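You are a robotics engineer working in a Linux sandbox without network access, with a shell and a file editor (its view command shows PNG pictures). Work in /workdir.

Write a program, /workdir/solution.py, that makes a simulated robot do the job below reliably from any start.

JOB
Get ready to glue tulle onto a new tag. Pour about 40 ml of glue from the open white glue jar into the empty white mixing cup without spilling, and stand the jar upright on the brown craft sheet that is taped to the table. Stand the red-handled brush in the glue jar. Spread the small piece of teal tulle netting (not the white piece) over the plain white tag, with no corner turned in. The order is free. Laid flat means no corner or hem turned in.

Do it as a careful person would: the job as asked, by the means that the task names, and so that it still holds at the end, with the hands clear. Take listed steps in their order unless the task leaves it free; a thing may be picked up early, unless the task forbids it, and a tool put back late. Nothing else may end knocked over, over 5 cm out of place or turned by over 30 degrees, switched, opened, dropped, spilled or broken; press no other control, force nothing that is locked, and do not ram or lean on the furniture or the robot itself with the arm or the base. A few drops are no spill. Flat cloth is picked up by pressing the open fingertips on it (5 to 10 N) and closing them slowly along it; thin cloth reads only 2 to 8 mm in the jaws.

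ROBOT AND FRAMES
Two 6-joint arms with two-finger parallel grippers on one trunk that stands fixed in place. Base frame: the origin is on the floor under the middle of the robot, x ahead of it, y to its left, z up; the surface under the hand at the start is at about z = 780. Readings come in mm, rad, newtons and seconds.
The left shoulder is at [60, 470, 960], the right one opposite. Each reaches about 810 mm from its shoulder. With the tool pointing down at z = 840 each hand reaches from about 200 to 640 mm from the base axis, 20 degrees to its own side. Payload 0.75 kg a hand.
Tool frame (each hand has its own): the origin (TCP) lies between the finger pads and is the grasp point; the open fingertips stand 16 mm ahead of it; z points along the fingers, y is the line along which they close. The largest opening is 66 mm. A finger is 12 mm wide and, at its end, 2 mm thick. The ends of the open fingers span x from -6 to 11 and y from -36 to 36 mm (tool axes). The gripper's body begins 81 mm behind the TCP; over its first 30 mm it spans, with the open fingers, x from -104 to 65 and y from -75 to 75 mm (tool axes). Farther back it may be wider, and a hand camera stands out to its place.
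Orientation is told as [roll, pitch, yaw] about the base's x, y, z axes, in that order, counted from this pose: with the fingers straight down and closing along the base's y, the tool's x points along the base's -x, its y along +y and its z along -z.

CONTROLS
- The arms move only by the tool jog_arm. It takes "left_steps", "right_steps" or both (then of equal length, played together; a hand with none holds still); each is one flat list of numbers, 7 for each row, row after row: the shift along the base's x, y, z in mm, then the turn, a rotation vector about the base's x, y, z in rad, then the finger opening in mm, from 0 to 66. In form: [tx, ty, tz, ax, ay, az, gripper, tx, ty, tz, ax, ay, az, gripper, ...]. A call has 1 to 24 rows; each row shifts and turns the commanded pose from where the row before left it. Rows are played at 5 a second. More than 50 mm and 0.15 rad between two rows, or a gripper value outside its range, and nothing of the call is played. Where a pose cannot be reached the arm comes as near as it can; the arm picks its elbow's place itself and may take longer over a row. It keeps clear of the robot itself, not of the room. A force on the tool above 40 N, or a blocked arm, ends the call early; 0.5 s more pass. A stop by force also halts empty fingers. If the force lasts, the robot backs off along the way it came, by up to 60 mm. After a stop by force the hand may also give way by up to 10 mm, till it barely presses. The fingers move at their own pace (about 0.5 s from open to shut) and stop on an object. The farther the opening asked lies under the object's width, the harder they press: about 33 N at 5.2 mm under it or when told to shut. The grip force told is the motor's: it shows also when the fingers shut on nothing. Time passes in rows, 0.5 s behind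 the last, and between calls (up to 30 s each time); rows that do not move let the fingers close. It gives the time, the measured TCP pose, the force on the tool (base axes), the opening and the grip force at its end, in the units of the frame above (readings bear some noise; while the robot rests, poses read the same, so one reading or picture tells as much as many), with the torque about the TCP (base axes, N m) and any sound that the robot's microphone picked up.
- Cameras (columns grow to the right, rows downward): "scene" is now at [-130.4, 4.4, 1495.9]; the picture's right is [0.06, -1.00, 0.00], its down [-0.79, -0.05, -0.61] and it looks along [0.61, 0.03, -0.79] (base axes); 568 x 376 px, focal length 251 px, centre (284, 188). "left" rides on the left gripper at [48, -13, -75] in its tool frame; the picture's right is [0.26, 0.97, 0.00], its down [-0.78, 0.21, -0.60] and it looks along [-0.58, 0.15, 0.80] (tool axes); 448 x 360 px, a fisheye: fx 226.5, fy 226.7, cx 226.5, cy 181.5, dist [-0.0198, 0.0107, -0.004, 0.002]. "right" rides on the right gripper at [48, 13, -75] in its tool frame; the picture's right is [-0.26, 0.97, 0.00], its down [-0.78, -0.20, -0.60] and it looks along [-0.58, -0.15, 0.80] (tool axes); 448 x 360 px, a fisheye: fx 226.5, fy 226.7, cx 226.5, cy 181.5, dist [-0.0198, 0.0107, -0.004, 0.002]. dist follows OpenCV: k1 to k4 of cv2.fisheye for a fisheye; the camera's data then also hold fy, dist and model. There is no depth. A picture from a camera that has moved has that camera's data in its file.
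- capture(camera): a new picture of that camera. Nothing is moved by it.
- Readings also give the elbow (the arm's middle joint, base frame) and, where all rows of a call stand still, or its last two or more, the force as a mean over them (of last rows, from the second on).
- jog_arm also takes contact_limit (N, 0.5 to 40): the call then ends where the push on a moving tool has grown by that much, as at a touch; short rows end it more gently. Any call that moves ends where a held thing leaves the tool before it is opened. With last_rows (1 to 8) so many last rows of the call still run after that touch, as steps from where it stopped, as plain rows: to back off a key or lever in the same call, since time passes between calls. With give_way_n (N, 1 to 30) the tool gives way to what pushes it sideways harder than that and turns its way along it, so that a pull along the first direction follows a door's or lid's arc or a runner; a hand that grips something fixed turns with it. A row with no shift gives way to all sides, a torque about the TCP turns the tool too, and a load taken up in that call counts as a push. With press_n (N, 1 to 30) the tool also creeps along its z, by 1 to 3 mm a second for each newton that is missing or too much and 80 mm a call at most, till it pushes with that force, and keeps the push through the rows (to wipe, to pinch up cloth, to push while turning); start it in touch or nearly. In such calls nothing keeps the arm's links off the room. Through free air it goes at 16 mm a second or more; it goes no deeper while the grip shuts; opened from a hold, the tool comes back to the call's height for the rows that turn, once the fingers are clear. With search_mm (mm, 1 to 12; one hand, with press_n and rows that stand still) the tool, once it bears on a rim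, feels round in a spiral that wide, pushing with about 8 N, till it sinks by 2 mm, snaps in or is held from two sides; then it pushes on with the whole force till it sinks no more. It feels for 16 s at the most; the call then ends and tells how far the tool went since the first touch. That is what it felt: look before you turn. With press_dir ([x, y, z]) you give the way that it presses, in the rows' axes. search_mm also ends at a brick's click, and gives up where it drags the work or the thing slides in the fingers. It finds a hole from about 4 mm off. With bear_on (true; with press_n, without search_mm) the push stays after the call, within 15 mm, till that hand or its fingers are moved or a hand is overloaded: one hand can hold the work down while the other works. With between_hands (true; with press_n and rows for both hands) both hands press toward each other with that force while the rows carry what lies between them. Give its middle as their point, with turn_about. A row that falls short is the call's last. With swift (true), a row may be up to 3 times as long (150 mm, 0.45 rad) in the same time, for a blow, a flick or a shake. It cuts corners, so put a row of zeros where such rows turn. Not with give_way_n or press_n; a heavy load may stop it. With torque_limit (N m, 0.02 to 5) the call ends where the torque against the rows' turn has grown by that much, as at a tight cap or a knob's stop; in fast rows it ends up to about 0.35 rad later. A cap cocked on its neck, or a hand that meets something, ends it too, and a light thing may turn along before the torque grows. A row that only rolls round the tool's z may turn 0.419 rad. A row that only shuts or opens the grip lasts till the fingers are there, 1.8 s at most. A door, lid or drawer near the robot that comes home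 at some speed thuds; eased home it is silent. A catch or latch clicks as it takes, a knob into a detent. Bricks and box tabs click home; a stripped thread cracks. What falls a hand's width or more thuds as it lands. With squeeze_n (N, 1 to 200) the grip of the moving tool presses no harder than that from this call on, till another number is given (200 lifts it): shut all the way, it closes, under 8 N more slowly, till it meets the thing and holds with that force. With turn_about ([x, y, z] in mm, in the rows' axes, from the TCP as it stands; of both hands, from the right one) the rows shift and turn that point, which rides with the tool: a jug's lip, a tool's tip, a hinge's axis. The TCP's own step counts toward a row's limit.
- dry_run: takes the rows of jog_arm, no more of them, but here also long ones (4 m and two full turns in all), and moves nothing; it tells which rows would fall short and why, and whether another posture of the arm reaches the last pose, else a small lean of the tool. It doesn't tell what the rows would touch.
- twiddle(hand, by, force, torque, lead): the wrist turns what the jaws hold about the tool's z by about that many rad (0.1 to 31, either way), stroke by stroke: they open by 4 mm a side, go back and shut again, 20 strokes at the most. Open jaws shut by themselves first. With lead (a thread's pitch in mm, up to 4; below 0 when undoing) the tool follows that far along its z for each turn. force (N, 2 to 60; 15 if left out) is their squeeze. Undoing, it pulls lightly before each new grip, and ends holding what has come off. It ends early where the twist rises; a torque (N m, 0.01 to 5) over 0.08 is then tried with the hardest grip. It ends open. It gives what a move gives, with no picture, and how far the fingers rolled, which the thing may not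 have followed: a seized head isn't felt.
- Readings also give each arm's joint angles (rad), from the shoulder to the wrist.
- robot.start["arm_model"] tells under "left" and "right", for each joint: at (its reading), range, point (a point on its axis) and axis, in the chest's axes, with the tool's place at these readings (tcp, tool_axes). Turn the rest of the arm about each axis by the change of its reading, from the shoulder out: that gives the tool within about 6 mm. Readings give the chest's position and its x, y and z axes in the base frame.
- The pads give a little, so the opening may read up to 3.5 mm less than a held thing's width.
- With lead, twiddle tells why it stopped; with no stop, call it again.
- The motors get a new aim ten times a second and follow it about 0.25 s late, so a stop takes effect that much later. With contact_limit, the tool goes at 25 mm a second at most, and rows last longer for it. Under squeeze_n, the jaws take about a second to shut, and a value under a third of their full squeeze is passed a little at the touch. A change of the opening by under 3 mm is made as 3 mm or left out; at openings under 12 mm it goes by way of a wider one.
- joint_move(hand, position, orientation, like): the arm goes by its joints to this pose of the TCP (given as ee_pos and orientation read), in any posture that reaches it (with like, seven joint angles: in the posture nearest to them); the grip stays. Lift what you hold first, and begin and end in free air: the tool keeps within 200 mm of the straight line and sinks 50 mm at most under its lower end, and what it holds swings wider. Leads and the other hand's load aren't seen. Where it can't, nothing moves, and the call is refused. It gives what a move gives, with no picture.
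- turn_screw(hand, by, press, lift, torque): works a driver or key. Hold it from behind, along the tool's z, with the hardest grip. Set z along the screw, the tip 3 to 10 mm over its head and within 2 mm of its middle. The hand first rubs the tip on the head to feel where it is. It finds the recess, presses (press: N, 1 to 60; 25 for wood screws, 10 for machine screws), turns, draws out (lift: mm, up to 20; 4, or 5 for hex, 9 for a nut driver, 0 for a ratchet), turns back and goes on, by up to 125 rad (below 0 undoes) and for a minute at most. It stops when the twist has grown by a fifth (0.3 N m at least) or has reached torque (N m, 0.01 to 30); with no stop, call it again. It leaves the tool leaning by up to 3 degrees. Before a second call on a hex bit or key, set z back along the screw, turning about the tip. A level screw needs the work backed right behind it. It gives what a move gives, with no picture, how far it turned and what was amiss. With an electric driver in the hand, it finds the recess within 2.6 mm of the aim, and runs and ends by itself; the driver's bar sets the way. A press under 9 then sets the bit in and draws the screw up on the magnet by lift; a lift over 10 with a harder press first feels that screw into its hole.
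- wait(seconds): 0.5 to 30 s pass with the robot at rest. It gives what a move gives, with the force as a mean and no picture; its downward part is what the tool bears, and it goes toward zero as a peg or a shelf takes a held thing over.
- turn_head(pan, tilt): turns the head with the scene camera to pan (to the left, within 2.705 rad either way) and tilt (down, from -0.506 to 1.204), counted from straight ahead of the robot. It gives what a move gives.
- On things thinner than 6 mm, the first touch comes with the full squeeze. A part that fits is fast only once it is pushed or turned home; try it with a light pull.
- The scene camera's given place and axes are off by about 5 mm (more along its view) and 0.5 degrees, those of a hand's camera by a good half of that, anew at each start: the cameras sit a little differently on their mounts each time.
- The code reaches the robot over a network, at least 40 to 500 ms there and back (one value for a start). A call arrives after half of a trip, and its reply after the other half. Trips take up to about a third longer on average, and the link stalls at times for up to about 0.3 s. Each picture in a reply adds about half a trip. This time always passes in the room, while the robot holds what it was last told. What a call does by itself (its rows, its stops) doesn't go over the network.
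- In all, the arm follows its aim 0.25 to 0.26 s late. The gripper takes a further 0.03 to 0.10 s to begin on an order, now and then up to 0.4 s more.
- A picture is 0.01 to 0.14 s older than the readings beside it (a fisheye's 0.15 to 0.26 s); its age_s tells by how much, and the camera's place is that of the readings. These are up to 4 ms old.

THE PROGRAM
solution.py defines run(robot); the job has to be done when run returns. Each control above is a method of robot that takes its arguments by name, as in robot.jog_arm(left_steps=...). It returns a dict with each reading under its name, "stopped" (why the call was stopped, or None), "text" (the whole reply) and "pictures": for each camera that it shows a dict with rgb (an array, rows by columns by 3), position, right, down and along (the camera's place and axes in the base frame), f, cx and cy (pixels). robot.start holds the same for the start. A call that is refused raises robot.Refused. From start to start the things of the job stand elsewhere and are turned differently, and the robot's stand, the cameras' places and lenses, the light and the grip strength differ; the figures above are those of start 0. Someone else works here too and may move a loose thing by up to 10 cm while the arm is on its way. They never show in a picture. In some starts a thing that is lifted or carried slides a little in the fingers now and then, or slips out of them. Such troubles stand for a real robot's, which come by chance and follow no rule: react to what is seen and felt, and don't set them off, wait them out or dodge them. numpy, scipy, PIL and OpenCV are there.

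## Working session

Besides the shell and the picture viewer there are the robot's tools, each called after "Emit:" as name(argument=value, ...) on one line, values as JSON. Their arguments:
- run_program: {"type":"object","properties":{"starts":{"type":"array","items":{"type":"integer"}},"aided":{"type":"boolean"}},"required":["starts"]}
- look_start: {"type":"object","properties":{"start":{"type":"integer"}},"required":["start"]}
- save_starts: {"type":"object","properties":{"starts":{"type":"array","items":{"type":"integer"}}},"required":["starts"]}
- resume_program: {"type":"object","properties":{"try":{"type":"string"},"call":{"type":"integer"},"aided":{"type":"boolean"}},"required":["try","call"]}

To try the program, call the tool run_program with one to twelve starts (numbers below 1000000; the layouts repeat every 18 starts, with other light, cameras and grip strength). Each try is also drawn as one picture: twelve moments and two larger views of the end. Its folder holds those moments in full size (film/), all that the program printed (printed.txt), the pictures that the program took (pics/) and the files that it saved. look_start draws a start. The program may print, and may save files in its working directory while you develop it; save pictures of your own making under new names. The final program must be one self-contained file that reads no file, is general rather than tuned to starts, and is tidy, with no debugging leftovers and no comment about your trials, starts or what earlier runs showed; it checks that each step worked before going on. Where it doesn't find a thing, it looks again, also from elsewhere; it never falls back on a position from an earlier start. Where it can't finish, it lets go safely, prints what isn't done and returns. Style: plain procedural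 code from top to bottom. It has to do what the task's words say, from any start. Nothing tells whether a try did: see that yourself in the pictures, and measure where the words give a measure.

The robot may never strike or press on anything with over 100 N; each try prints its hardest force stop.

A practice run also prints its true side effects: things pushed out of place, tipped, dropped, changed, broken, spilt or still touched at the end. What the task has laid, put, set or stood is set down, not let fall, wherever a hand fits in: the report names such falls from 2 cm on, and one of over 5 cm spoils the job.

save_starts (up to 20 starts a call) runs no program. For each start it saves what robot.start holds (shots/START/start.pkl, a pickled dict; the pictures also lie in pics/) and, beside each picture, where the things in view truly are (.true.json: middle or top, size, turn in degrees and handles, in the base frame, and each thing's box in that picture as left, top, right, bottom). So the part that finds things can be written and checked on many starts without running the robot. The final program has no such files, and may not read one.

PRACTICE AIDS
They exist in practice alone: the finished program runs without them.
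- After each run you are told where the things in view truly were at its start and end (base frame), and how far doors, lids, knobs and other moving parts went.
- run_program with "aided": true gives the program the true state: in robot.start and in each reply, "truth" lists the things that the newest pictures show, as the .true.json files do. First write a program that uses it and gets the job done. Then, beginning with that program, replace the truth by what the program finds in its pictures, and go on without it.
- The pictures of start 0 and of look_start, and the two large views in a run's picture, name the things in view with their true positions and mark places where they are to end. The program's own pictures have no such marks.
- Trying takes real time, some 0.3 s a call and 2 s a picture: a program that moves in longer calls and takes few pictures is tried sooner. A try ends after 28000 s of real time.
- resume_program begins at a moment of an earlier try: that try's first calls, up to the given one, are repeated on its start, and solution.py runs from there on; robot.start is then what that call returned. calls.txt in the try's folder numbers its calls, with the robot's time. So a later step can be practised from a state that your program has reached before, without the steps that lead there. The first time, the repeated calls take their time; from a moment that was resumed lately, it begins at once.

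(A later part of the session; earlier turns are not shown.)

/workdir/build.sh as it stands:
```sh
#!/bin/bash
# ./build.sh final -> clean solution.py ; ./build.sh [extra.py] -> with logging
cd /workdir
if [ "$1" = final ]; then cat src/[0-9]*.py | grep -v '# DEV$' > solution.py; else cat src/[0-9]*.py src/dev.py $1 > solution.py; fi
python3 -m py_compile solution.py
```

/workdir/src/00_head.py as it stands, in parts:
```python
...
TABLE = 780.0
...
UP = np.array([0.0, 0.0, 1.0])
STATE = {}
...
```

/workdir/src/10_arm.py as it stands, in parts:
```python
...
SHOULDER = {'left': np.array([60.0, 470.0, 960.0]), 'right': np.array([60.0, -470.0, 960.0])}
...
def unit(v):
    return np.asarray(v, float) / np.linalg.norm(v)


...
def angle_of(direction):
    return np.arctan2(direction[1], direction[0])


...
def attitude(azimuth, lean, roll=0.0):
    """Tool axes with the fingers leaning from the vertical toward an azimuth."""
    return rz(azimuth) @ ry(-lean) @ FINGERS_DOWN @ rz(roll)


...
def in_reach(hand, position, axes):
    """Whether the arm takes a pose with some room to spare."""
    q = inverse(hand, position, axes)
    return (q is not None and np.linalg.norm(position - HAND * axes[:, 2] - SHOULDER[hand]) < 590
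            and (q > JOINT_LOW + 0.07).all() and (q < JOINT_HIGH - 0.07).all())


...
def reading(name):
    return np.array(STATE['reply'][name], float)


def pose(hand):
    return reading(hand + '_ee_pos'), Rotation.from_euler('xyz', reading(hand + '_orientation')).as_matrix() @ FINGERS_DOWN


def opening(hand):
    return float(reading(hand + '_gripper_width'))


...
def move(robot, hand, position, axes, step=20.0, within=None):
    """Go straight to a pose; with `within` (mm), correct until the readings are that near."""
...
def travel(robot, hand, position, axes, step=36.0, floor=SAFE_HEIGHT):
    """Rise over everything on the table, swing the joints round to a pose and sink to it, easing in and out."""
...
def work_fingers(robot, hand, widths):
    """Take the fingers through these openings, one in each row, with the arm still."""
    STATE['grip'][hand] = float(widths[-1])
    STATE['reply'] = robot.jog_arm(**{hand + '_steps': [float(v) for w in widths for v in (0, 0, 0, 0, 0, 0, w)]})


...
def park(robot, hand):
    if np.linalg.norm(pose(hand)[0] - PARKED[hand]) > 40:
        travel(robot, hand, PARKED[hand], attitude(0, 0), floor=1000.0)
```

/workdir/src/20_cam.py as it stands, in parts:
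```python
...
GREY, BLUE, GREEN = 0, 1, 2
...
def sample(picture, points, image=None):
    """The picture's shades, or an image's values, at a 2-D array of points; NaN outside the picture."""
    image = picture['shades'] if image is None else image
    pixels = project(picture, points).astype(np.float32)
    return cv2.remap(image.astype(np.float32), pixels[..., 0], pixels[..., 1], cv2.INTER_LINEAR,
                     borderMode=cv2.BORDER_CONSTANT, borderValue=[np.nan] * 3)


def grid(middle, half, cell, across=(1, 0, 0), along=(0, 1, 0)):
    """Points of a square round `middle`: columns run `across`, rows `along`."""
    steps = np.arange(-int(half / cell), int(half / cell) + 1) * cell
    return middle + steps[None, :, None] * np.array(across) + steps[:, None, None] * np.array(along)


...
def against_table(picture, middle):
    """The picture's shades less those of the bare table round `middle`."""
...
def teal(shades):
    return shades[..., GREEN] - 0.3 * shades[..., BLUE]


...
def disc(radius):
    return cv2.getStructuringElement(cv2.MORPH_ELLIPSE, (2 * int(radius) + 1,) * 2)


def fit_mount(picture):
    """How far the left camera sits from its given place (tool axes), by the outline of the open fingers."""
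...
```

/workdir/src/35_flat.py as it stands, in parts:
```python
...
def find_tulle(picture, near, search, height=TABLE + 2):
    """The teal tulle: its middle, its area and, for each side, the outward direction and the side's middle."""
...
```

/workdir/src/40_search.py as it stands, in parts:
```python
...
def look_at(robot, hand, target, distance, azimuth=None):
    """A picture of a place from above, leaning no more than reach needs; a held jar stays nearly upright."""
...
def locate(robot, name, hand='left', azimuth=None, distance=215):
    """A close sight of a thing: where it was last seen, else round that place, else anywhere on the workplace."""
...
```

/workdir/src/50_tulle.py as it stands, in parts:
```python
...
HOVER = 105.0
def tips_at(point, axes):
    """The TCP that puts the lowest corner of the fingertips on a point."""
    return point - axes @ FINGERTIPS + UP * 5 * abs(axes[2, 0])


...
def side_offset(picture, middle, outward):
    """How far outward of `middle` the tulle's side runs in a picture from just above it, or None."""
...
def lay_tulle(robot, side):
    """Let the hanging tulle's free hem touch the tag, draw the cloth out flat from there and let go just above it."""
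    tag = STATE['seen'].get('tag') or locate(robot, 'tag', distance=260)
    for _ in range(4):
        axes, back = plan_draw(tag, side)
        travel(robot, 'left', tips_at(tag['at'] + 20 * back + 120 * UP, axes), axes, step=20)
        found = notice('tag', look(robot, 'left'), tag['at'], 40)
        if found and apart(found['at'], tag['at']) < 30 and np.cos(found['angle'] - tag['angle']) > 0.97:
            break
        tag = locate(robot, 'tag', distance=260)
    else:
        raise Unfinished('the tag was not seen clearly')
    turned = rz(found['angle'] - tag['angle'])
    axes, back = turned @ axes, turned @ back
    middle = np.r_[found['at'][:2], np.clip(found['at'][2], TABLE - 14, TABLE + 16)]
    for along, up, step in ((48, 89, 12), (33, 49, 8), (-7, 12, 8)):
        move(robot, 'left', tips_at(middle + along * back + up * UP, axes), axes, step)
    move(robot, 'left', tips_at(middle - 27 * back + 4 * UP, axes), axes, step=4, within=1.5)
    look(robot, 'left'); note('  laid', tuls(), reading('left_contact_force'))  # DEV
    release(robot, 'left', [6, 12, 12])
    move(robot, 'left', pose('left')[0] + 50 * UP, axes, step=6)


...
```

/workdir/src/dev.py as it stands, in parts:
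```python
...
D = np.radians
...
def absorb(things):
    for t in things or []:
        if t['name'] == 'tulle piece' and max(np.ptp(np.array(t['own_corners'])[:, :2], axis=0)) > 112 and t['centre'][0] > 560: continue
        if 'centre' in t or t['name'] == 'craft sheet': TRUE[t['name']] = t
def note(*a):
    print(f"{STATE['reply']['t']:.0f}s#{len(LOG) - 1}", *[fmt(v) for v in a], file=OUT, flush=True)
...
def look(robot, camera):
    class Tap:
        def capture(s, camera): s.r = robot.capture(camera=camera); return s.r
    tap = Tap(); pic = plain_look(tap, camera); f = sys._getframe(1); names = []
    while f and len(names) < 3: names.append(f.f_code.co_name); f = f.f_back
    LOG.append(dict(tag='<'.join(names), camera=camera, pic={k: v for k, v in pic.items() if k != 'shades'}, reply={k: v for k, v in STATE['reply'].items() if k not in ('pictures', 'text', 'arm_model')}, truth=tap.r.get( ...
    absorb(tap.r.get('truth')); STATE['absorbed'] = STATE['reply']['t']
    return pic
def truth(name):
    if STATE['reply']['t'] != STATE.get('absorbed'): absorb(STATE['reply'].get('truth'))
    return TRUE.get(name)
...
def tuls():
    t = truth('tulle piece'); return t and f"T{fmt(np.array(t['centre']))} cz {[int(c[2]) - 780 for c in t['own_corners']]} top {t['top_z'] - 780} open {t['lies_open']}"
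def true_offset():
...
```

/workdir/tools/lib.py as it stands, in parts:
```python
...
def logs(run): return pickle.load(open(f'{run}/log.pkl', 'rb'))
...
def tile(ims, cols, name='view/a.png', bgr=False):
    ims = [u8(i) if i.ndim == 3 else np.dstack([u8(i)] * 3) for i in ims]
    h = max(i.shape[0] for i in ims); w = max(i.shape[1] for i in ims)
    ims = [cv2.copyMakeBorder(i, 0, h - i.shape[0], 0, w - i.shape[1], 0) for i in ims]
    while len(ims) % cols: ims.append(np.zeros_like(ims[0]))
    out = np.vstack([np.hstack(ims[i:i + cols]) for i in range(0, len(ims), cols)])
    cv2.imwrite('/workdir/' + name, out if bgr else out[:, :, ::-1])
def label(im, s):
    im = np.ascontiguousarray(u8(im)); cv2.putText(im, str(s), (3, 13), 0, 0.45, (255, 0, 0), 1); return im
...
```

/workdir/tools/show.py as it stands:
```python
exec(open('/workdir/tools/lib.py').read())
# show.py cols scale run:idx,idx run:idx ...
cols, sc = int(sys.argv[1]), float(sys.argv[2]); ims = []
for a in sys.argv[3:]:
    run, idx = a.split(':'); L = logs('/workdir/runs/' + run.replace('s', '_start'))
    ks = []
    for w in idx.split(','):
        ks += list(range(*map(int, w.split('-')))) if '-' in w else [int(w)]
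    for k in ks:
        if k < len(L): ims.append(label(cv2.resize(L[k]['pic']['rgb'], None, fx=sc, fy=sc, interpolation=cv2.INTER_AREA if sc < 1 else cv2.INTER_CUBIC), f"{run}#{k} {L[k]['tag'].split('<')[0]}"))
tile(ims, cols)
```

View /workdir/view/a.png

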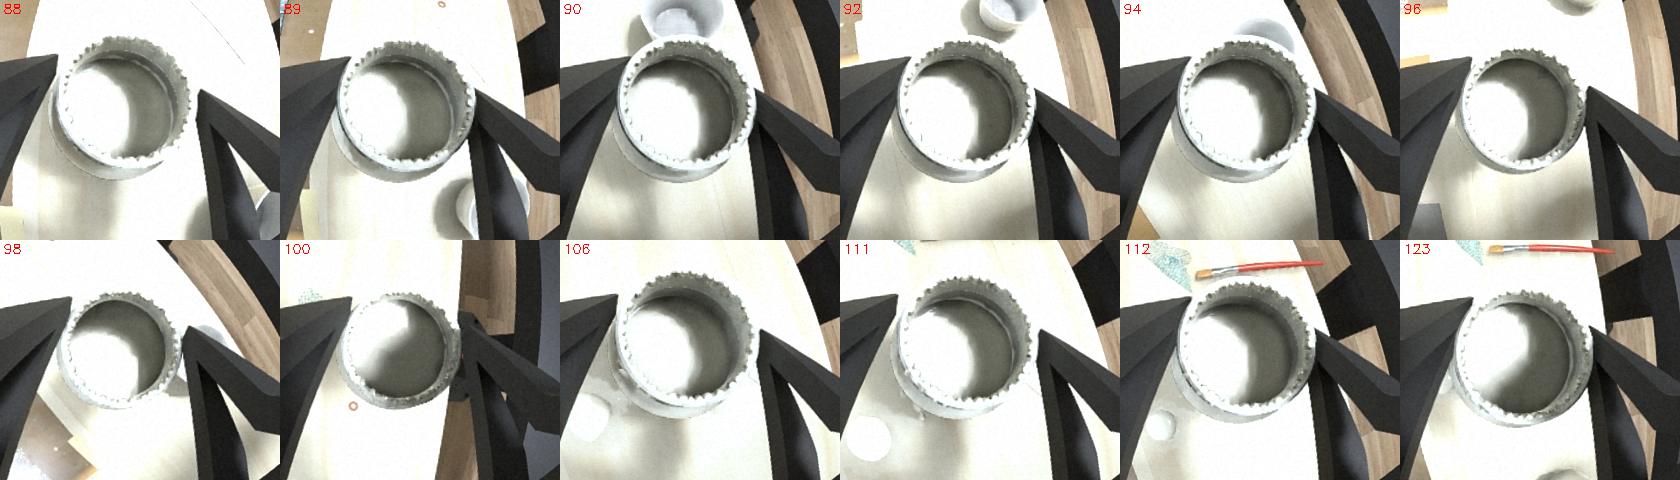

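```bash
cd /workdir && python3 - <<'E'
exec(open('/workdir/tools/lib.py').read())
ims=[]
for r,k in [('020_start1',7),('020_start1',8),('020_start1',9),('020_start1',10),('020_start1',11),('020_start1',12),('020_start3',15),('020_start3',17)]:
    e=logs('runs/'+r)[k]; im=e['pic']['rgb'][20:220,120:340]
    ims.append(label(cv2.resize(im,None,fx=2.1,fy=2.1,interpolation=cv2.INTER_CUBIC),f'{r} {k}'))
tile(ims,4)
E
for d in runs/017_*; do echo $d; cut -c1-150 $d/dev.txt | head -12; done | head -90
```

```text
runs/017_start0
L 0 3 16 8 0 lean 14 off 55
 tilt 0 s 11 w 0.0 slid 8 miss 2 [490.   5. 783.] cz [1, 0, 1, 2] top 8.0 open 0.99
 tilt -2 s 12 w 0.0 slid 8 miss 2 [477.  13. 783.] cz [0, 1, 2, 6] top 10.0 open 0.99
 tilt -4 s 9 w 0.0 slid 9 miss 2 [478.  21. 783.] cz [0, 1, 2, 6] top 10.0 open 0.98
 tilt -6 s 12 w 0.0 slid 7 miss 1 [481.  27. 783.] cz [1, 1, 2, 3] top 10.0 open 0.99
runs/017_start1
L 1 3 22 8 0 lean 22 off 62
 tilt 0 s 8 w 1.3 slid 8 miss -0 [446. -44. 783.] cz [4, 1, 3, 11] top 11.0 open 0.88
 hang [440. -29. 855.] cz [98, 40, 41, 110] top 110.0 open 0.36
 laid [444. 130. 786.] cz [17, 2, 8, 13] top 21.0 open 0.83
 open [446. 133. 786.] cz [12, 3, 8, 11] top 14.0 open 0.91
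 PLACED [435. 144. 786.] cz [14, 2, 9, 15] top 15.0 open 0.91 off [-19.7  -2. ] turn -2.0
runs/017_start10
 DRAGGED 2 [442. -49. 783.] cz [0, 0, 1, 2] top 7.0 open 1.0 -122.0
L 10 1 16 8 1 lean 22 off 23
 tilt 0 s 8 w 1.3 slid 9 miss -3 [438. -59. 783.] cz [0, 3, 10, 2] top 10.0 open 0.93
 hang [427. -81. 843.] cz [32, 95, 99, 22] top 99.0 open 0.26
 laid [439. 114. 786.] cz [2, 9, 4, 4] top 13.0 open 0.89
 open [443. 110. 785.] cz [3, 4, 5, 7] top 12.0 open 0.95
 PLACED [429. 124. 785.] cz [3, 8, 5, 7] top 13.0 open 0.97 off [-13.2   8.2] turn 21.0
runs/017_start11
 DRAGGED 5 [445. -51. 783.] cz [1, 0, 2, 2] top 8.0 open 1.0 -145.0
L 11 1 22 8 1 lean 18 off -1
 tilt 0 s 8 w 1.6 slid 11 miss 2 [438. -56. 788.] cz [0, 9, 12, 6] top 26.0 open 0.73
 hang [431. -58. 851.] cz [42, 95, 102, 39] top 102.0 open 0.46
 laid [345. 311. 787.] cz [1, 20, 5, 3] top 26.0 open 0.82
 open [346. 313. 786.] cz [2, 16, 9, 3] top 24.0 open 0.88
 PLACED [335. 296. 786.] cz [2, 15, 9, 3] top 23.0 open 0.9 off [-24.    1.7] turn 3.0
runs/017_start12
 DRAGGED 5 [448. -51. 783.] cz [0, 0, 2, 2] top 8.0 open 1.0 -143.0
L 12 1 12 8 1 lean 18 off 2
 tilt 0 s 8 w 1.4 slid 7 miss -0 [442. -54. 783.] cz [1, 4, 4, 2] top 8.0 open 0.96
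 hang [423. -71. 841.] cz [26, 99, 96, 22] top 99.0 open 0.2
 laid [348. 124. 787.] cz [1, 16, 3, 12] top 18.0 open 0.86
 open [347. 127. 785.] cz [3, 3, 3, 12] top 12.0 open 0.96
 PLACED [348. 125. 785.] cz [2, 3, 3, 12] top 12.0 open 0.97 off [1.3 5.2] turn 10.0
runs/017_start13
L 13 0 16 8 0 lean 16 off -25
 tilt 0 s 11 w 1.1 slid 8 miss 0 [433. -52. 783.] cz [11, 0, 1, 4] top 11.0 open 0.93
 hang [415. -58. 846.] cz [98, 103, 35, 29] top 103.0 open 0.15
 laid [343. 154. 785.] cz [22, 2, 4, 5] top 22.0 open 0.94
 open [344. 154. 785.] cz [5, 1, 3, 5] top 11.0 open 0.98
 PLACED [339. 154. 785.] cz [3, 1, 3, 4] top 10.0 open 0.99 off [-3.7  3.3] turn 5.0
runs/017_start14
L 14 2 16 8 0 lean 24 off -29
 tilt 0 s 12 w 0.0 slid 10 miss -0 [451. -55. 783.] cz [5, 1, 1, 7] top 10.0 open 0.99
 tilt -2 s 12 w 1.4 slid 11 miss -2 [465. -59. 785.] cz [17, 0, 0, 18] top 20.0 open 0.79
 hang [473. -53. 856.] cz [49, 45, 92, 108] top 108.0 open 0.52
 laid [338. 213. 787.] cz [5, 2, 2, 33] top 33.0 open 0.79
 open [338. 214. 785.] cz [8, 2, 2, 13] top 13.0 open 0.92
 PLACED [346. 218. 785.] cz [8, 2, 2, 13] top 13.0 open 0.93 off [-19.1  -5.8] turn -7.0
runs/017_start3
 DRAGGED 4 [444. -50. 783.] cz [1, 0, 1, 2] top 8.0 open 1.0 -142.0
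L 3 3 22 8 1 lean 18 off 0
 tilt 0 s 7 w 1.6 slid 11 miss -1 [456. -47. 784.] cz [0, 2, 1, 2] top 13.0 open 0.85
 hang [457. -43. 862.] cz [83, 56, 68, 79] top 100.0 open 0.69
 laid [354. 189. 785.] cz [11, 2, 2, 5] top 18.0 open 0.87
 open [355. 187. 785.] cz [4, 2, 2, 7] top 12.0 open 0.92
 PLACED [349. 207. 785.] cz [4, 2, 2, 6] top 12.0 open 0.92 off [-25.3   1.3] turn 2.0
runs/017_start6
L 6 3 12 8 0 lean 20 off 62
 tilt 0 s 7 w 1.4 slid 5 miss 0 [442. -49. 784.] cz [7, 1, 1, 22] top 22.0 open 0.84
 hang [443. -39. 855.] cz [97, 43, 44, 111] top 111.0 open 0.51
 laid [376.  72. 787.] cz [13, 2, 7, 7] top 19.0 open 0.79
 open [375.  71. 786.] cz [14, 3, 8, 14] top 19.0 open 0.85
 PLACED [392.  75. 786.] cz [14, 2, 8, 15] top 19.0 open 0.86 off [-15.   0.] turn -12.0
runs/017_start7
 DRAGGED 6 [439. -45. 783.] cz [1, 0, 2, 3] top 8.0 open 1.0 -134.0
L 7 3 16 8 1 lean 14 off 8
 tilt 0 s 6 w 1.8 slid 11 miss 0 [444. -36. 786.] cz [26, 0, 2, 2] top 26.0 open 0.76
 hang [451. -22. 838.] cz [103, 44, 12, 67] top 103.0 open 0.29
 laid [454. 201. 789.] cz [29, 0, 12, 4] top 29.0 open 0.7
 open [452. 199. 788.] cz [28, 0, 9, 6] top 28.0 open 0.78
 PLACED [463. 217. 788.] cz [28, 0, 7, 4] top 28.0 open 0.82 off [-19.1  -8.8] turn -41.0
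```

View /workdir/view/a.png

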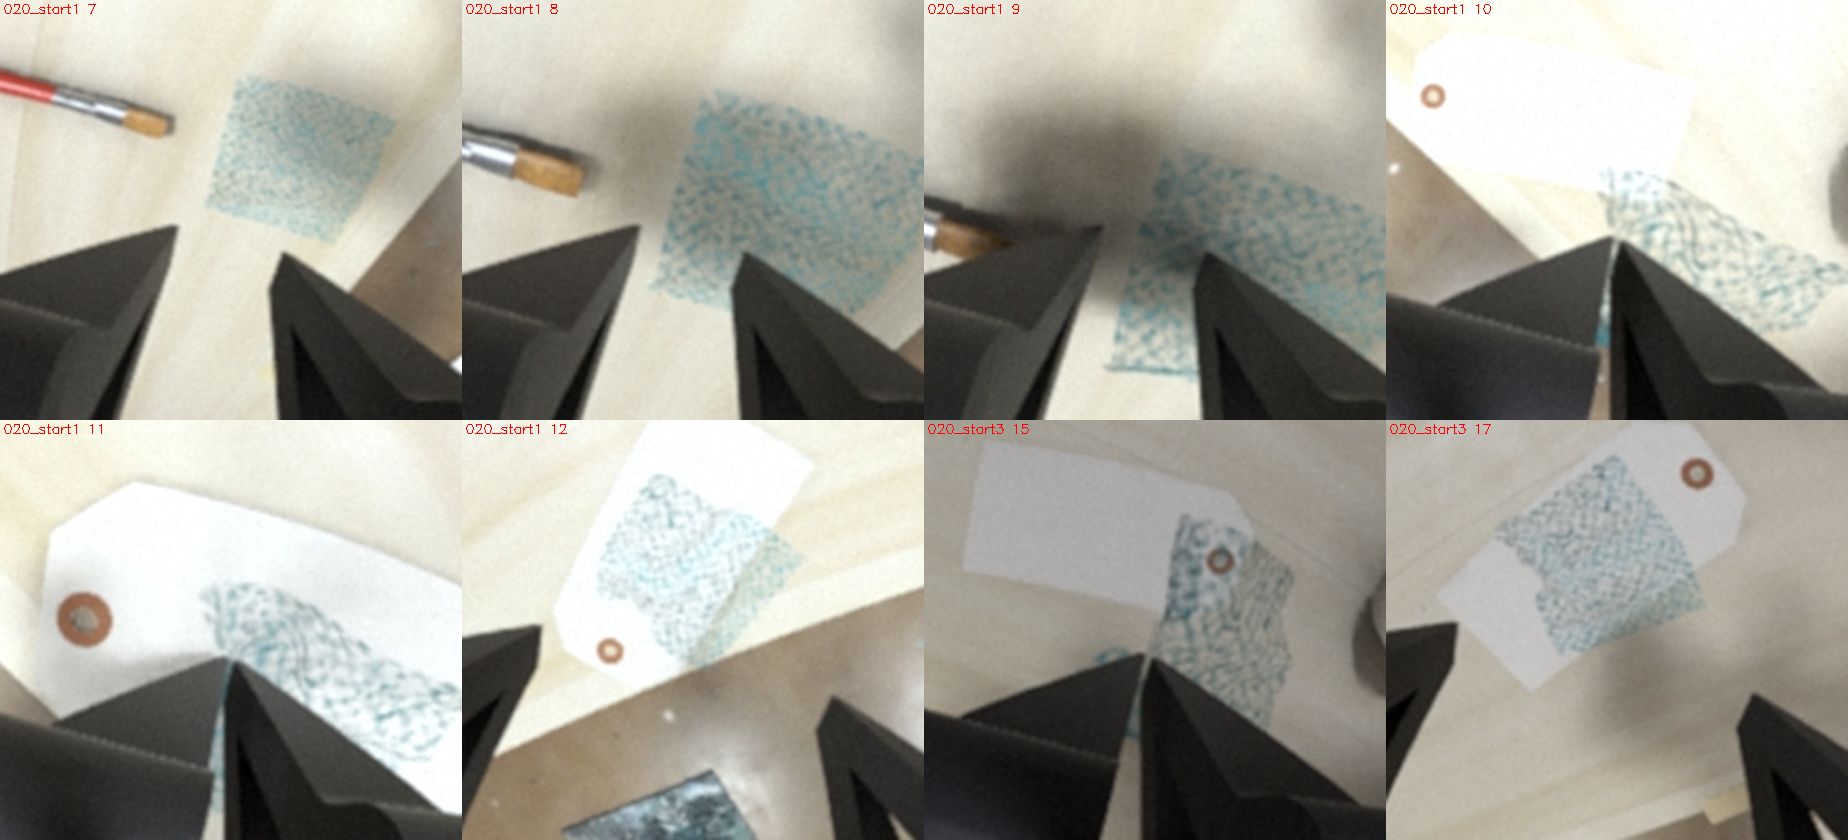

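```bash
cd /workdir
head -30 tools/e15.py | cut -c1-220; grep -n "press_n" tools/e*.py | cut -c1-200 | head; grep -i "press\|shut" runs/006_start*/dev.txt | head -10 | cut -c1-200
```

```text
def reach(h, c, az):
    return next(D(l) for l in range(0, 70, 2) if np.linalg.norm(c + UP * 30 - 216 * attitude(az, D(l))[:, 2] - SHOULDER[h]) < 587)
def wrap(a, period=2 * np.pi): return (a + period / 2) % period - period / 2
def trial(robot):
    L = layout(robot); h = 'left'
    edge, inside, outside, spin = {0: (3, 16, 8, 0), 1: (3, 22, 8, 0), 6: (3, 12, 8, 0), 7: (3, 16, 8, 1), 10: (1, 16, 8, 1), 3: (3, 22, 8, 1), 11: (1, 22, 8, 1), 12: (1, 12, 8, 1), 13: (0, 16, 8, 0), 14: (2, 16, 8, 0)}[
    tag = truth('white chipboard tag')
    move(robot, 'right', [300, -470, 1050], attitude(0, 0)); STATE['reply'] = robot.turn_head(pan=0.1, tilt=0.9); look(robot, 'scene')
    tag = tag or truth('white chipboard tag'); yaw = D(tag['yaw']) + np.pi / 2; tag = np.array(tag['centre'])
    STATE['reply'] = robot.turn_head(pan=2, tilt=-0.5)
    c = np.array(tul()['centre']); c[2] = 781
    if spin:
        to = np.r_[c[0], -46, 781]; R = attitude(bearing('right', to) + D(30), 0); STATE['grip']['right'] = 0; g = c + UP * 16
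        move(robot, 'right', g + UP * 60, R); move(robot, 'right', g + UP * 20, R, within=3)
        s = touch_down(robot, 'right', g - UP * 5, R)
        jog(robot, 'right', [np.r_[(to - c) / 18, 0, 0, D(-61) / 18]] * 18)
        move(robot, 'right', pose('right')[0] + UP * 60, pose('right')[1], step=8); look(robot, 'right', 'dragged'); print(f' DRAGGED {s:.0f}', tuls(), np.degrees(tulle_az()).round())
        move(robot, 'right', [300, -470, 1050], attitude(0, 0))
    tilt = 0; opening = inside + outside
    for attempt in range(4):
        k = np.array(tul()['own_corners']); c = np.array(tul()['centre']); e = unit(np.r_[(k[(edge + 1) % 4] - k[edge])[:2], 0]); m = (k[(edge + 1) % 4] + k[edge]) / 2; m[2] = 781
        inward = np.cross(UP, e); inward *= np.sign(inward @ (c - m)); p = m + (inside - outside) / 2 * inward
        az = bearing(h, p); az += wrap(np.arctan2(e[1], e[0]) - az, np.pi); lean = reach(h, p, az)
        R = turn(np.cross(UP, inward) * D(tilt)) @ attitude(az, lean); tip = 16 * R[:, 2] - UP * 6 * np.sin(lean); g = p - tip
        STATE['grip'][h] = opening
        if attempt == 0: print('L', L, edge, inside, outside, spin, 'lean', round(np.degrees(lean)), 'off', round(np.degrees(az - bearing(h, p)))); move(robot, h, g + UP * 90, R)
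        move(robot, h, g + UP * 20, R, within=3, step=15)
        s = touch_down(robot, h, g - UP * 7, R); z = pose(h)[0]; look(robot, h, 'down'); c = np.array(tul()['centre'])
        w = work_fingers(robot, h, [w for w in np.arange(opening - 4, 3, -4) for _ in (0, 1)] + [0] * 3); look(robot, h, 'shut')
        slid = (c - np.array(tul()['centre'])) @ inward
tools/e5.py:6:    STATE['reply'] = robot.jog_arm(**{hand + '_steps': rows}, press_n=force, press_dir=[0, 0, -1]); STATE['grip'][hand] = widths[-1]
pressed t 20.8 p [493.6  -4.  803.6]  q [-48.  59.  45.  -0.  58.   0.] F [ 8.9 -9.2  9.6] w 30.1 0.0 
shut t 26.7 p [494.8  -5.3 803.2]  q [-48.  59.  45.  -0.  57.   0.] F [ 3.7 -4.5 10.9] w 1.4 33.3 
```

```bash
cd /workdir && cat > tools/e18.py <<'E'
def press_rows(robot, hand, widths, force):
    STATE['grip'][hand] = float(widths[-1])
    STATE['reply'] = robot.jog_arm(**{hand + '_steps': [float(v) for w in widths for v in (0, 0, 0, 0, 0, 0, w)]}, press_n=force, press_dir=[0, 0, -1])
    if STATE['reply']['stopped']: note('  PRESS STOP', STATE['reply']['stopped'][:80])
def corner_offset(picture, corner, a, b):
    shades = against_table(picture, corner)
    clear = cv2.erode((shades[..., GREY] > -1.0).astype(np.uint8), disc(3)) > 0
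    flat = sample(picture, grid(corner, 40, 0.5, a, b), np.where(clear, teal(shades), np.nan))
    sums, counts = cv2.integral(np.nan_to_num(flat).astype(np.float64)), cv2.integral(np.isfinite(flat).astype(np.float64))
    k = np.arange(50, 111); r, c = k[:, None], k[None, :]
    def box(t, r0, r1, c0, c1): return t[r1, c1] - t[r0, c1] - t[r1, c0] + t[r0, c0]
    def mean(*x): return box(sums, *x) / np.maximum(box(counts, *x), 60)
    score = mean(r - 48, r, c - 16, c) - mean(r - 48, r, c, c + 16) + mean(r - 16, r, c - 48, c) - mean(r, r + 16, c - 48, c)
    i, j = np.unravel_index(score.argmax(), score.shape)
    return ((k[j] - 80.5) * a + (k[i] - 80.5) * b) * 0.5 if score.max() > 0.03 else None
VARIANTS = [('c', 1, 12, 0), ('c', 3, 12, 0), ('e', 0, 9, 0), ('c', 1, 17, 0), ('c', 3, 17, 0), ('e', 0, 12, 0)]
def plain_run(robot):
    STATE.update(reply=robot.start, grip={hand: 66.0 for hand in SHOULDER}, lag={hand: np.zeros(6) for hand in SHOULDER}, load={}, mount={}, seen={})
    first = int(robot.start['pictures']['left']['rgb'].sum()) % len(VARIANTS)
    park(robot, 'right'); c = np.array(truth('tulle piece')['centre']) if truth('tulle piece') else np.array([460., -30, 782])
    STATE['reply'] = robot.turn_head(pan=2, tilt=-0.5)
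    STATE['mount']['left'] = fit_mount(look_at(robot, 'left', c, 215, D(-80)))[0]
    STATE['seen']['tulle'] = dict(at=c); h = 'left'
    for n in range(5):
        kind, k, inside, along = VARIANTS[(first + n) % len(VARIANTS)]; beside = 7
        STATE['grip'][h] = 66.0
        tulle = locate(robot, 'tulle', azimuth=D(-80)); t = truth('tulle piece'); K = np.array(t['own_corners'], float)
        want = unit(((K[k] if kind == 'c' else (K[k] + K[k + 1]) / 2) - t['centre']) * [1, 1, 0])
        def feature(tulle):
            s = sorted(tulle['sides'], key=lambda s: -s[0] @ want)
            if kind == 'e': return s[0][0], s[0][1] + along * np.cross(UP, s[0][0]), None
            return unit(s[0][0] + s[1][0]), s[0][1] + s[1][1] - tulle['at'], (s[0][0], s[1][0])
        outward, point, ab = feature(tulle)
        plans = [(lean, way) for lean in range(0, 45, 2) for way in (1, -1) for axes in [attitude(angle_of(outward) + way * np.pi / 2, D(lean))]
                 if in_reach(h, tips_at(point, axes), axes) and in_reach(h, tips_at(point, axes) - HOVER * axes[:, 2], axes)]
        if not plans: note('no plan', kind, k); continue
        lean, way = plans[0]; axes = attitude(angle_of(outward) + way * np.pi / 2, D(lean)); STATE['grip'][h] = float(inside + beside)
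        travel(robot, h, tips_at(point, axes) - HOVER * axes[:, 2], axes, floor=890.0)
        nearer = find_tulle(look(robot, h), tulle['at'], 40)
        if nearer: outward, point, ab = feature(nearer)
        point[2] = TABLE + 1
        def seen_offset(point):
            picture = look(robot, h)
            if kind == 'c': return corner_offset(picture, point, *ab)
            o = side_offset(picture, point, outward); return None if o is None else o * outward
        for _ in range(3):
            low = tips_at(point - outward * (inside - beside) / 2, axes)
            move(robot, h, low + 22 * UP, axes, step=15, within=2)
            o = seen_offset(point)
            if o is None: note('  not seen'); o = np.zeros(3); break
            point = point + o
            if np.linalg.norm(o) < 5: break
        aim = low + o
        for again in range(3):
            move(robot, h, aim + (12 if again == 0 else 6) * UP, axes, step=5)
            press_rows(robot, h, [inside + beside] * 12, 2)
            p = pose(h)[0]; f = reading('left_contact_force'); point[2] = TABLE + 1 + p[2] - low[2] if again == 0 else point[2]
            if again == 0: low = low.copy(); z0 = p[2]
            o = seen_offset(point); point = point + (o if o is not None else 0)
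            miss = (p - tips_at(point - outward * (inside - beside) / 2, axes)) * [1, 1, 0]; side = np.cross(UP, outward)
            note('  down z', p[2] - low[2], 'F', f, 'miss out/side', miss @ outward, miss @ side, o is not None, tuls())
            if again == 2 or abs(miss @ outward) < 2 and (kind == 'e' or abs(miss @ side) < 3): break
            aim = np.r_[(aim - miss)[:2], p[2]]
            move(robot, h, p + 16 * UP, axes, step=8)
        press_rows(robot, h, [inside + beside] * 3 + [*np.repeat(np.arange(inside + beside - 4, 2, -4), 2), 0, 0, 0], 3)
        look(robot, h); w = opening(h); shut = tuls(); note('  shut', w, pose(h)[0] - p, reading('left_contact_force'), shut)
        base = pose(h)[0]; size = 1.35 if kind == 'c' else 1.0
        if w < 0.35:
            move(robot, h, base + 30 * UP, axes, step=8); look(robot, h)
        else:
            end = base + outward * 8
            move(robot, h, base + 40 * UP, axes, step=8)
            move(robot, h, end + size * (89 * UP - 75 * outward), axes, step=10); look(robot, h); note('  hang', opening(h), tuls())
            for a, up in ((60, 49), (20, 12)): move(robot, h, end + size * (up * UP - a * outward), axes, 8)
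            move(robot, h, end + 4 * UP, axes, step=4, within=1.5); look(robot, h); note('  laid', opening(h), tuls())
            work_fingers(robot, h, [6, 12, 12]); look(robot, h); note('  open', tuls())
            move(robot, h, pose(h)[0] + 10 * UP + 10 * outward, axes, step=4); move(robot, h, pose(h)[0] + 50 * UP, axes, step=8); look(robot, h)
        t = truth('tulle piece'); STATE['seen']['tulle'] = dict(at=np.array(t['centre'], float))
        note('RESULT', kind, k, inside, along, 'lean', lean, 'real', inside - miss @ outward, miss @ side, 'w', w, 'shut', shut.split('top')[1], '->', tuls().split(']', 1)[1])
        if t['lies_open'] < 0.96: break
    look_at(robot, h, np.array(t['centre'], float), 170, D(-80))
E
./build.sh tools/e18.py
```

```text
(no output)
```

Emit:
run_program(starts=[0,1,4,5,6,7,8,9,10,13], aided=true)

```text
start 0: the program ran to its end; ended at 121 s after 75 calls; force stops 0; side effects: none; picture: runs/021_start0/film.png
truly, at the start (base frame, mm): glue jar middle [492.0, 261.0, 822.0], turned 80.0 degrees; mixing cup middle [362.0, 340.0, 805.0], turned 40.0 degrees; craft sheet top [740.0, 120.0, 780.0], turned -90.0 degrees; glue brush middle [338.0, -5.0, 785.0], turned -90.0 degrees; tulle piece middle [490.0, -1.0, 783.0], its own corners [[450.0, 30.0, 780.0], [461.0, -42.0, 781.0], [530.0, -34.0, 781.0], [518.0, 41.0, 782.0]], 99% lying open; white chipboard tag top [370.0, 116.0, 781.0], turned -138.0 degrees; white chipboard tag middle [370.0, 116.0, 781.0], turned -138.0 degrees
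truly, at the end (base frame, mm): craft sheet top [740.0, 120.0, 780.0], turned -90.0 degrees; glue brush middle [338.0, -5.0, 785.0], turned -90.0 degrees; tulle piece middle [487.0, 1.0, 784.0], its own corners [[450.0, 33.0, 787.0], [457.0, -31.0, 780.0], [521.0, -38.0, 781.0], [511.0, 30.0, 780.0]], 89% lying open; white chipboard tag middle [370.0, 116.0, 781.0], turned -138.0 degrees; decorated tag middle [736.0, 99.0, 792.0], turned -87.0 degrees; paper towel middle [689.0, -149.0, 782.0], its own corners [[661.0, -66.0, 782.0], [611.0, -188.0, 781.0], [717.0, -232.0, 780.0], [768.0, -110.0, 781.0]], 100% lying open; glue jar lid middle [827.0, -25.0, 787.0], turned -90.0 degrees; heat tool middle [647.0, -429.0, 805.0], turned -65.0 degrees

start 1: the program ran to its end; ended at 57 s after 33 calls; force stops 0; side effects: none; picture: runs/021_start1/film.png
truly, at the start (base frame, mm): glue jar middle [459.0, 446.0, 822.0], turned -43.0 degrees; mixing cup middle [308.0, 271.0, 805.0], turned -146.0 degrees; craft sheet top [690.0, 70.0, 780.0], turned -90.0 degrees; glue brush middle [288.0, -55.0, 785.0], turned -90.0 degrees; tulle piece middle [440.0, -51.0, 783.0], its own corners [[400.0, -20.0, 780.0], [411.0, -92.0, 781.0], [480.0, -84.0, 781.0], [468.0, -9.0, 782.0]], 99% lying open; white chipboard tag top [448.0, 129.0, 781.0], turned -145.0 degrees; white chipboard tag middle [448.0, 129.0, 781.0], turned -145.0 degrees
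truly, at the end (base frame, mm): craft sheet top [690.0, 70.0, 780.0], turned -90.0 degrees; glue brush middle [288.0, -55.0, 785.0], turned -90.0 degrees; tulle piece middle [422.0, -48.0, 784.0], its own corners [[389.0, -28.0, 794.0], [386.0, -66.0, 780.0], [449.0, -34.0, 780.0], [452.0, -13.0, 781.0]], 67% lying open; white chipboard tag top [448.0, 129.0, 781.0], turned -145.0 degrees; white chipboard tag middle [448.0, 129.0, 781.0], turned -145.0 degrees; paper towel middle [639.0, -199.0, 782.0], its own corners [[611.0, -116.0, 782.0], [561.0, -238.0, 781.0], [668.0, -282.0, 780.0], [718.0, -160.0, 781.0]], 100% lying open; decorated tag middle [685.0, 49.0, 792.0], turned -87.0 degrees; glue jar lid middle [777.0, -75.0, 787.0], turned -90.0 degrees; heat tool middle [597.0, -479.0, 805.0], turned -65.0 degrees
truly, parts that move: heat tool switch slides from 0 (shut) to 10 (open) mm: 0 at the start, 0 to 0 on the way, 0 at the end

start 4: the program ran to its end; ended at 78 s after 42 calls; force stops 0; side effects: none; picture: runs/021_start4/film.png
truly, at the start (base frame, mm): glue jar middle [504.0, 298.0, 822.0], turned 94.0 degrees; mixing cup middle [361.0, 402.0, 805.0], turned -118.0 degrees; craft sheet top [740.0, 70.0, 780.0], turned -90.0 degrees; glue brush middle [338.0, -55.0, 785.0], turned -90.0 degrees; tulle piece middle [490.0, -51.0, 783.0], its own corners [[450.0, -20.0, 780.0], [461.0, -92.0, 781.0], [530.0, -84.0, 781.0], [518.0, -9.0, 782.0]], 99% lying open; white chipboard tag top [472.0, 180.0, 781.0], turned 93.0 degrees; white chipboard tag middle [472.0, 180.0, 781.0], turned 93.0 degrees; brown chipboard tag middle [650.0, 430.0, 781.0], turned -87.0 degrees; tulle piece middle [688.0, 291.0, 783.0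], its own corners [[625.0, 336.0, 781.0], [628.0, 238.0, 781.0], [750.0, 238.0, 781.0], [747.0, 345.0, 782.0]], 92% lying open
truly, at the end (base frame, mm): craft sheet top [740.0, 70.0, 780.0], turned -90.0 degrees; glue brush middle [338.0, -55.0, 785.0], turned -90.0 degrees; tulle piece middle [488.0, -49.0, 785.0], its own corners [[458.0, -9.0, 783.0], [451.0, -81.0, 780.0], [521.0, -88.0, 780.0], [516.0, -24.0, 781.0]], 85% lying open; white chipboard tag middle [472.0, 180.0, 781.0], turned 93.0 degrees; decorated tag middle [735.0, 49.0, 792.0], turned -87.0 degrees; paper towel middle [689.0, -199.0, 782.0], its own corners [[661.0, -116.0, 782.0], [611.0, -238.0, 781.0], [717.0, -282.0, 780.0], [768.0, -160.0, 781.0]], 100% lying open; glue jar lid middle [827.0, -75.0, 787.0], turned -90.0 degrees; heat tool middle [647.0, -479.0, 805.0], turned -65.0 degrees

start 5: the program ran to its end; ended at 108 s after 65 calls; force stops 0; side effects: none; picture: runs/021_start5/film.png
truly, at the start (base frame, mm): glue jar middle [394.0, 213.0, 822.0], turned -102.0 degrees; mixing cup middle [351.0, 367.0, 805.0], turned 166.0 degrees; craft sheet top [740.0, 120.0, 780.0], turned -90.0 degrees; glue brush middle [338.0, -5.0, 785.0], turned -90.0 degrees; tulle piece middle [490.0, -1.0, 783.0], its own corners [[450.0, 30.0, 780.0], [461.0, -42.0, 781.0], [530.0, -34.0, 781.0], [518.0, 41.0, 782.0]], 99% lying open; white chipboard tag top [345.0, 95.0, 781.0], turned 15.0 degrees; white chipboard tag middle [345.0, 95.0, 781.0], turned 15.0 degrees
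truly, at the end (base frame, mm): glue jar middle [394.0, 213.0, 822.0], turned -102.0 degrees; craft sheet top [740.0, 120.0, 780.0], turned -90.0 degrees; glue brush middle [338.0, -5.0, 785.0], turned -90.0 degrees; tulle piece middle [480.0, -12.0, 783.0], its own corners [[460.0, 35.0, 781.0], [437.0, -27.0, 784.0], [497.0, -60.0, 781.0], [521.0, 7.0, 790.0]], 94% lying open; white chipboard tag top [345.0, 95.0, 781.0], turned 15.0 degrees; white chipboard tag middle [345.0, 95.0, 781.0], turned 15.0 degrees; paper towel middle [689.0, -149.0, 782.0], its own corners [[661.0, -66.0, 782.0], [611.0, -188.0, 781.0], [717.0, -232.0, 780.0], [768.0, -110.0, 781.0]], 100% lying open; decorated tag middle [736.0, 99.0, 792.0], turned -87.0 degrees; glue jar lid middle [827.0, -25.0, 787.0], turned -90.0 degrees; heat tool middle [647.0, -429.0, 805.0], turned -65.0 degrees

start 6: the program ran to its end; ended at 72 s after 45 calls; force stops 0; side effects: none; picture: runs/021_start6/film.png
truly, at the start (base frame, mm): glue jar middle [405.0, 181.0, 822.0], turned -79.0 degrees; mixing cup middle [359.0, 297.0, 805.0], turned 107.0 degrees; craft sheet top [690.0, 70.0, 780.0], turned -90.0 degrees; glue brush middle [288.0, -55.0, 785.0], turned -90.0 degrees; tulle piece middle [440.0, -51.0, 783.0], its own corners [[400.0, -20.0, 780.0], [411.0, -92.0, 781.0], [480.0, -84.0, 781.0], [468.0, -9.0, 782.0]], 99% lying open; white chipboard tag top [377.0, 74.0, 781.0], turned -86.0 degrees; white chipboard tag middle [377.0, 74.0, 781.0], turned -86.0 degrees
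truly, at the end (base frame, mm): glue jar middle [405.0, 181.0, 822.0], turned -79.0 degrees; craft sheet top [690.0, 70.0, 780.0], turned -90.0 degrees; glue brush middle [288.0, -55.0, 785.0], turned -90.0 degrees; tulle piece middle [417.0, -43.0, 785.0], its own corners [[379.0, -30.0, 780.0], [383.0, -65.0, 780.0], [442.0, -27.0, 780.0], [444.0, -6.0, 780.0]], 67% lying open; white chipboard tag top [377.0, 74.0, 781.0], turned -86.0 degrees; white chipboard tag middle [377.0, 74.0, 781.0], turned -86.0 degrees; decorated tag middle [685.0, 49.0, 792.0], turned -87.0 degrees; glue jar lid middle [777.0, -75.0, 787.0], turned -90.0 degrees; heat tool middle [597.0, -479.0, 805.0], turned -65.0 degrees

start 7: the program ran to its end; ended at 86 s after 59 calls; force stops 3, the hardest at 40 N; side effects: none; picture: runs/021_start7/film.png
truly, at the start (base frame, mm): glue jar middle [437.0, 342.0, 822.0], turned 111.0 degrees; mixing cup middle [314.0, 261.0, 805.0], turned -131.0 degrees; craft sheet top [690.0, 70.0, 780.0], turned -90.0 degrees; glue brush middle [288.0, -55.0, 785.0], turned -90.0 degrees; tulle piece middle [440.0, -51.0, 783.0], its own corners [[400.0, -20.0, 780.0], [411.0, -92.0, 781.0], [480.0, -84.0, 781.0], [468.0, -9.0, 782.0]], 99% lying open; white chipboard tag top [464.0, 196.0, 782.0], turned -22.0 degrees; white chipboard tag middle [464.0, 196.0, 781.0], turned -22.0 degrees; brown chipboard tag middle [600.0, 430.0, 781.0], turned -87.0 degrees; tulle piece middle [638.0, 291.0, 783.0], its own corners [[575.0, 336.0, 781.0], [578.0, 238.0, 781.0], [700.0, 238.0, 781.0], [697.0, 345.0, 782.0]], 92% lying open
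truly, at the end (base frame, mm): craft sheet top [690.0, 70.0, 780.0], turned -90.0 degrees; glue brush middle [288.0, -55.0, 785.0], turned -90.0 degrees; tulle piece middle [435.0, -67.0, 783.0], its own corners [[405.0, -30.0, 780.0], [400.0, -94.0, 784.0], [462.0, -111.0, 781.0], [473.0, -35.0, 786.0]], 95% lying open; white chipboard tag middle [464.0, 196.0, 781.0], turned -22.0 degrees; paper towel middle [639.0, -199.0, 782.0], its own corners [[611.0, -116.0, 782.0], [561.0, -238.0, 781.0], [667.0, -282.0, 780.0], [718.0, -160.0, 781.0]], 100% lying open; decorated tag middle [685.0, 49.0, 792.0], turned -87.0 degrees; glue jar lid middle [777.0, -75.0, 787.0], turned -90.0 degrees; heat tool middle [597.0, -479.0, 805.0], turned -65.0 degrees

start 8: the program ran to its end; ended at 67 s after 42 calls; force stops 0; side effects: none; picture: runs/021_start8/film.png
truly, at the start (base frame, mm): glue jar middle [487.0, 345.0, 822.0], turned 70.0 degrees; mixing cup middle [320.0, 322.0, 805.0], turned -117.0 degrees; craft sheet top [740.0, 120.0, 780.0], turned -90.0 degrees; glue brush middle [338.0, -5.0, 785.0], turned -90.0 degrees; tulle piece middle [490.0, -1.0, 783.0], its own corners [[450.0, 30.0, 780.0], [461.0, -42.0, 781.0], [530.0, -34.0, 781.0], [518.0, 41.0, 782.0]], 99% lying open; white chipboard tag top [419.0, 120.0, 781.0], turned -44.0 degrees; white chipboard tag middle [419.0, 120.0, 781.0], turned -44.0 degrees
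truly, at the end (base frame, mm): craft sheet top [740.0, 120.0, 780.0], turned -90.0 degrees; glue brush middle [338.0, -5.0, 785.0], turned -90.0 degrees; tulle piece middle [498.0, 7.0, 784.0], its own corners [[464.0, 44.0, 789.0], [463.0, -25.0, 781.0], [531.0, -33.0, 788.0], [532.0, 39.0, 782.0]], 93% lying open; white chipboard tag middle [419.0, 120.0, 781.0], turned -44.0 degrees; decorated tag middle [735.0, 99.0, 792.0], turned -87.0 degrees; paper towel middle [689.0, -149.0, 782.0], its own corners [[661.0, -66.0, 782.0], [611.0, -188.0, 781.0], [718.0, -232.0, 780.0], [768.0, -110.0, 781.0]], 100% lying open; glue jar lid middle [827.0, -25.0, 787.0], turned -90.0 degrees; heat tool middle [647.0, -429.0, 805.0], turned -65.0 degrees
truly, parts that move: heat tool switch slides from 0 (shut) to 10 (open) mm: 0 at the start, 0 to 0 on the way, 0 at the end

start 9: the program ran to its end; ended at 98 s after 72 calls; force stops 0; side effects: none; picture: runs/021_start9/film.png
truly, at the start (base frame, mm): glue jar middle [499.0, 396.0, 822.0], turned -91.0 degrees; mixing cup middle [348.0, 353.0, 805.0], turned -27.0 degrees; craft sheet top [740.0, 70.0, 780.0], turned -90.0 degrees; glue brush middle [338.0, -55.0, 785.0], turned -90.0 degrees; tulle piece middle [490.0, -51.0, 783.0], its own corners [[450.0, -20.0, 780.0], [461.0, -92.0, 781.0], [530.0, -84.0, 781.0], [518.0, -9.0, 782.0]], 99% lying open; white chipboard tag top [455.0, 140.0, 781.0], turned -141.0 degrees; heat tool middle [647.0, -479.0, 805.0], turned -65.0 degrees; white chipboard tag middle [455.0, 140.0, 781.0], turned -141.0 degrees; brown chipboard tag middle [650.0, 430.0, 781.0], turned -87.0 degrees; tulle piece middle [688.0, 291.0, 783.0], its own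 corners [[625.0, 336.0, 781.0], [628.0, 239.0, 781.0], [750.0, 238.0, 781.0], [747.0, 345.0, 782.0]], 92% lying open; sponge middle [765.0, -480.0, 796.0]
truly, at the end (base frame, mm): craft sheet top [740.0, 70.0, 780.0], turned -90.0 degrees; glue brush middle [338.0, -55.0, 785.0], turned -90.0 degrees; tulle piece middle [483.0, -65.0, 783.0], its own corners [[455.0, -23.0, 780.0], [451.0, -88.0, 781.0], [509.0, -108.0, 780.0], [523.0, -36.0, 786.0]], 93% lying open; white chipboard tag top [455.0, 140.0, 781.0], turned -141.0 degrees; white chipboard tag middle [455.0, 140.0, 781.0], turned -141.0 degrees; paper towel middle [689.0, -199.0, 782.0], its own corners [[661.0, -116.0, 782.0], [611.0, -238.0, 781.0], [718.0, -282.0, 780.0], [768.0, -160.0, 781.0]], 100% lying open; decorated tag middle [735.0, 49.0, 792.0], turned -87.0 degrees; glue jar lid middle [827.0, -75.0, 787.0], turned -90.0 degrees; heat tool middle [647.0, -479.0, 805.0], turned -65.0 degrees

start 10: the program ran to its end; ended at 58 s after 38 calls; force stops 0; side effects: none; picture: runs/021_start10/film.png
truly, at the start (base frame, mm): glue jar middle [419.0, 249.0, 822.0], turned 84.0 degrees; mixing cup middle [309.0, 356.0, 805.0], turned -153.0 degrees; craft sheet top [690.0, 70.0, 780.0], turned -90.0 degrees; glue brush middle [288.0, -55.0, 785.0], turned -90.0 degrees; tulle piece middle [440.0, -51.0, 783.0], its own corners [[400.0, -20.0, 780.0], [411.0, -92.0, 781.0], [480.0, -84.0, 781.0], [468.0, -9.0, 782.0]], 99% lying open; white chipboard tag top [433.0, 109.0, 781.0], turned 47.0 degrees; white chipboard tag middle [433.0, 109.0, 781.0], turned 47.0 degrees
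truly, at the end (base frame, mm): craft sheet top [690.0, 70.0, 780.0], turned -90.0 degrees; glue brush middle [288.0, -55.0, 785.0], turned -90.0 degrees; tulle piece middle [411.0, -57.0, 784.0], its own corners [[381.0, -26.0, 780.0], [373.0, -88.0, 780.0], [443.0, -97.0, 781.0], [443.0, -19.0, 783.0]], 90% lying open; white chipboard tag top [433.0, 109.0, 781.0], turned 47.0 degrees; white chipboard tag middle [433.0, 109.0, 781.0], turned 47.0 degrees; paper towel middle [639.0, -199.0, 782.0], its own corners [[611.0, -116.0, 782.0], [561.0, -238.0, 781.0], [667.0, -282.0, 780.0], [718.0, -160.0, 781.0]], 100% lying open; decorated tag middle [685.0, 49.0, 792.0], turned -87.0 degrees; glue jar lid middle [777.0, -75.0, 787.0], turned -90.0 degrees; heat tool middle [597.0, -479.0, 805.0], turned -65.0 degrees

start 13: the program ran to its end; ended at 101 s after 76 calls; force stops 1, the hardest at 40 N; side effects: none; picture: runs/021_start13/film.png
truly, at the start (base frame, mm): glue jar middle [421.0, 244.0, 822.0], turned -7.0 degrees; mixing cup middle [284.0, 288.0, 805.0], turned 35.0 degrees; craft sheet top [690.0, 70.0, 780.0], turned -90.0 degrees; glue brush middle [288.0, -55.0, 785.0], turned -90.0 degrees; tulle piece middle [440.0, -51.0, 783.0], its own corners [[400.0, -20.0, 780.0], [411.0, -92.0, 781.0], [480.0, -84.0, 781.0], [468.0, -9.0, 782.0]], 99% lying open; white chipboard tag top [343.0, 151.0, 781.0], turned 95.0 degrees; heat tool switch middle [602.0, -490.0, 834.0], slid to 0.0 (shut 0.0, open 10.0); heat tool middle [597.0, -479.0, 805.0], turned -65.0 degrees; white chipboard tag middle [343.0, 151.0, 781.0], turned 95.0 degrees; sponge middle [715.0, -480.0, 796.0]; paper towel middle [639.0, -199.0,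 782.0], its own corners [[611.0, -116.0, 782.0], [561.0, -238.0, 781.0], [668.0, -282.0, 780.0], [718.0, -160.0, 781.0]], 100% lying open
truly, at the end (base frame, mm): craft sheet top [690.0, 70.0, 780.0], turned -90.0 degrees; glue brush middle [288.0, -55.0, 785.0], turned -90.0 degrees; tulle piece middle [411.0, -48.0, 784.0], its own corners [[369.0, -37.0, 780.0], [379.0, -70.0, 780.0], [435.0, -29.0, 780.0], [430.0, -14.0, 788.0]], 66% lying open; paper towel middle [639.0, -199.0, 782.0], its own corners [[611.0, -116.0, 782.0], [561.0, -238.0, 781.0], [668.0, -282.0, 780.0], [718.0, -160.0, 781.0]], 100% lying open; decorated tag middle [685.0, 49.0, 792.0], turned -87.0 degrees; glue jar lid middle [777.0, -75.0, 787.0], turned -90.0 degrees; heat tool middle [597.0, -479.0, 805.0], turned -65.0 degrees
truly, parts that move: heat tool switch slides from 0 (shut) to 10 (open) mm: 0 at the start, 0 to 0 on the way, 0 at the end
```

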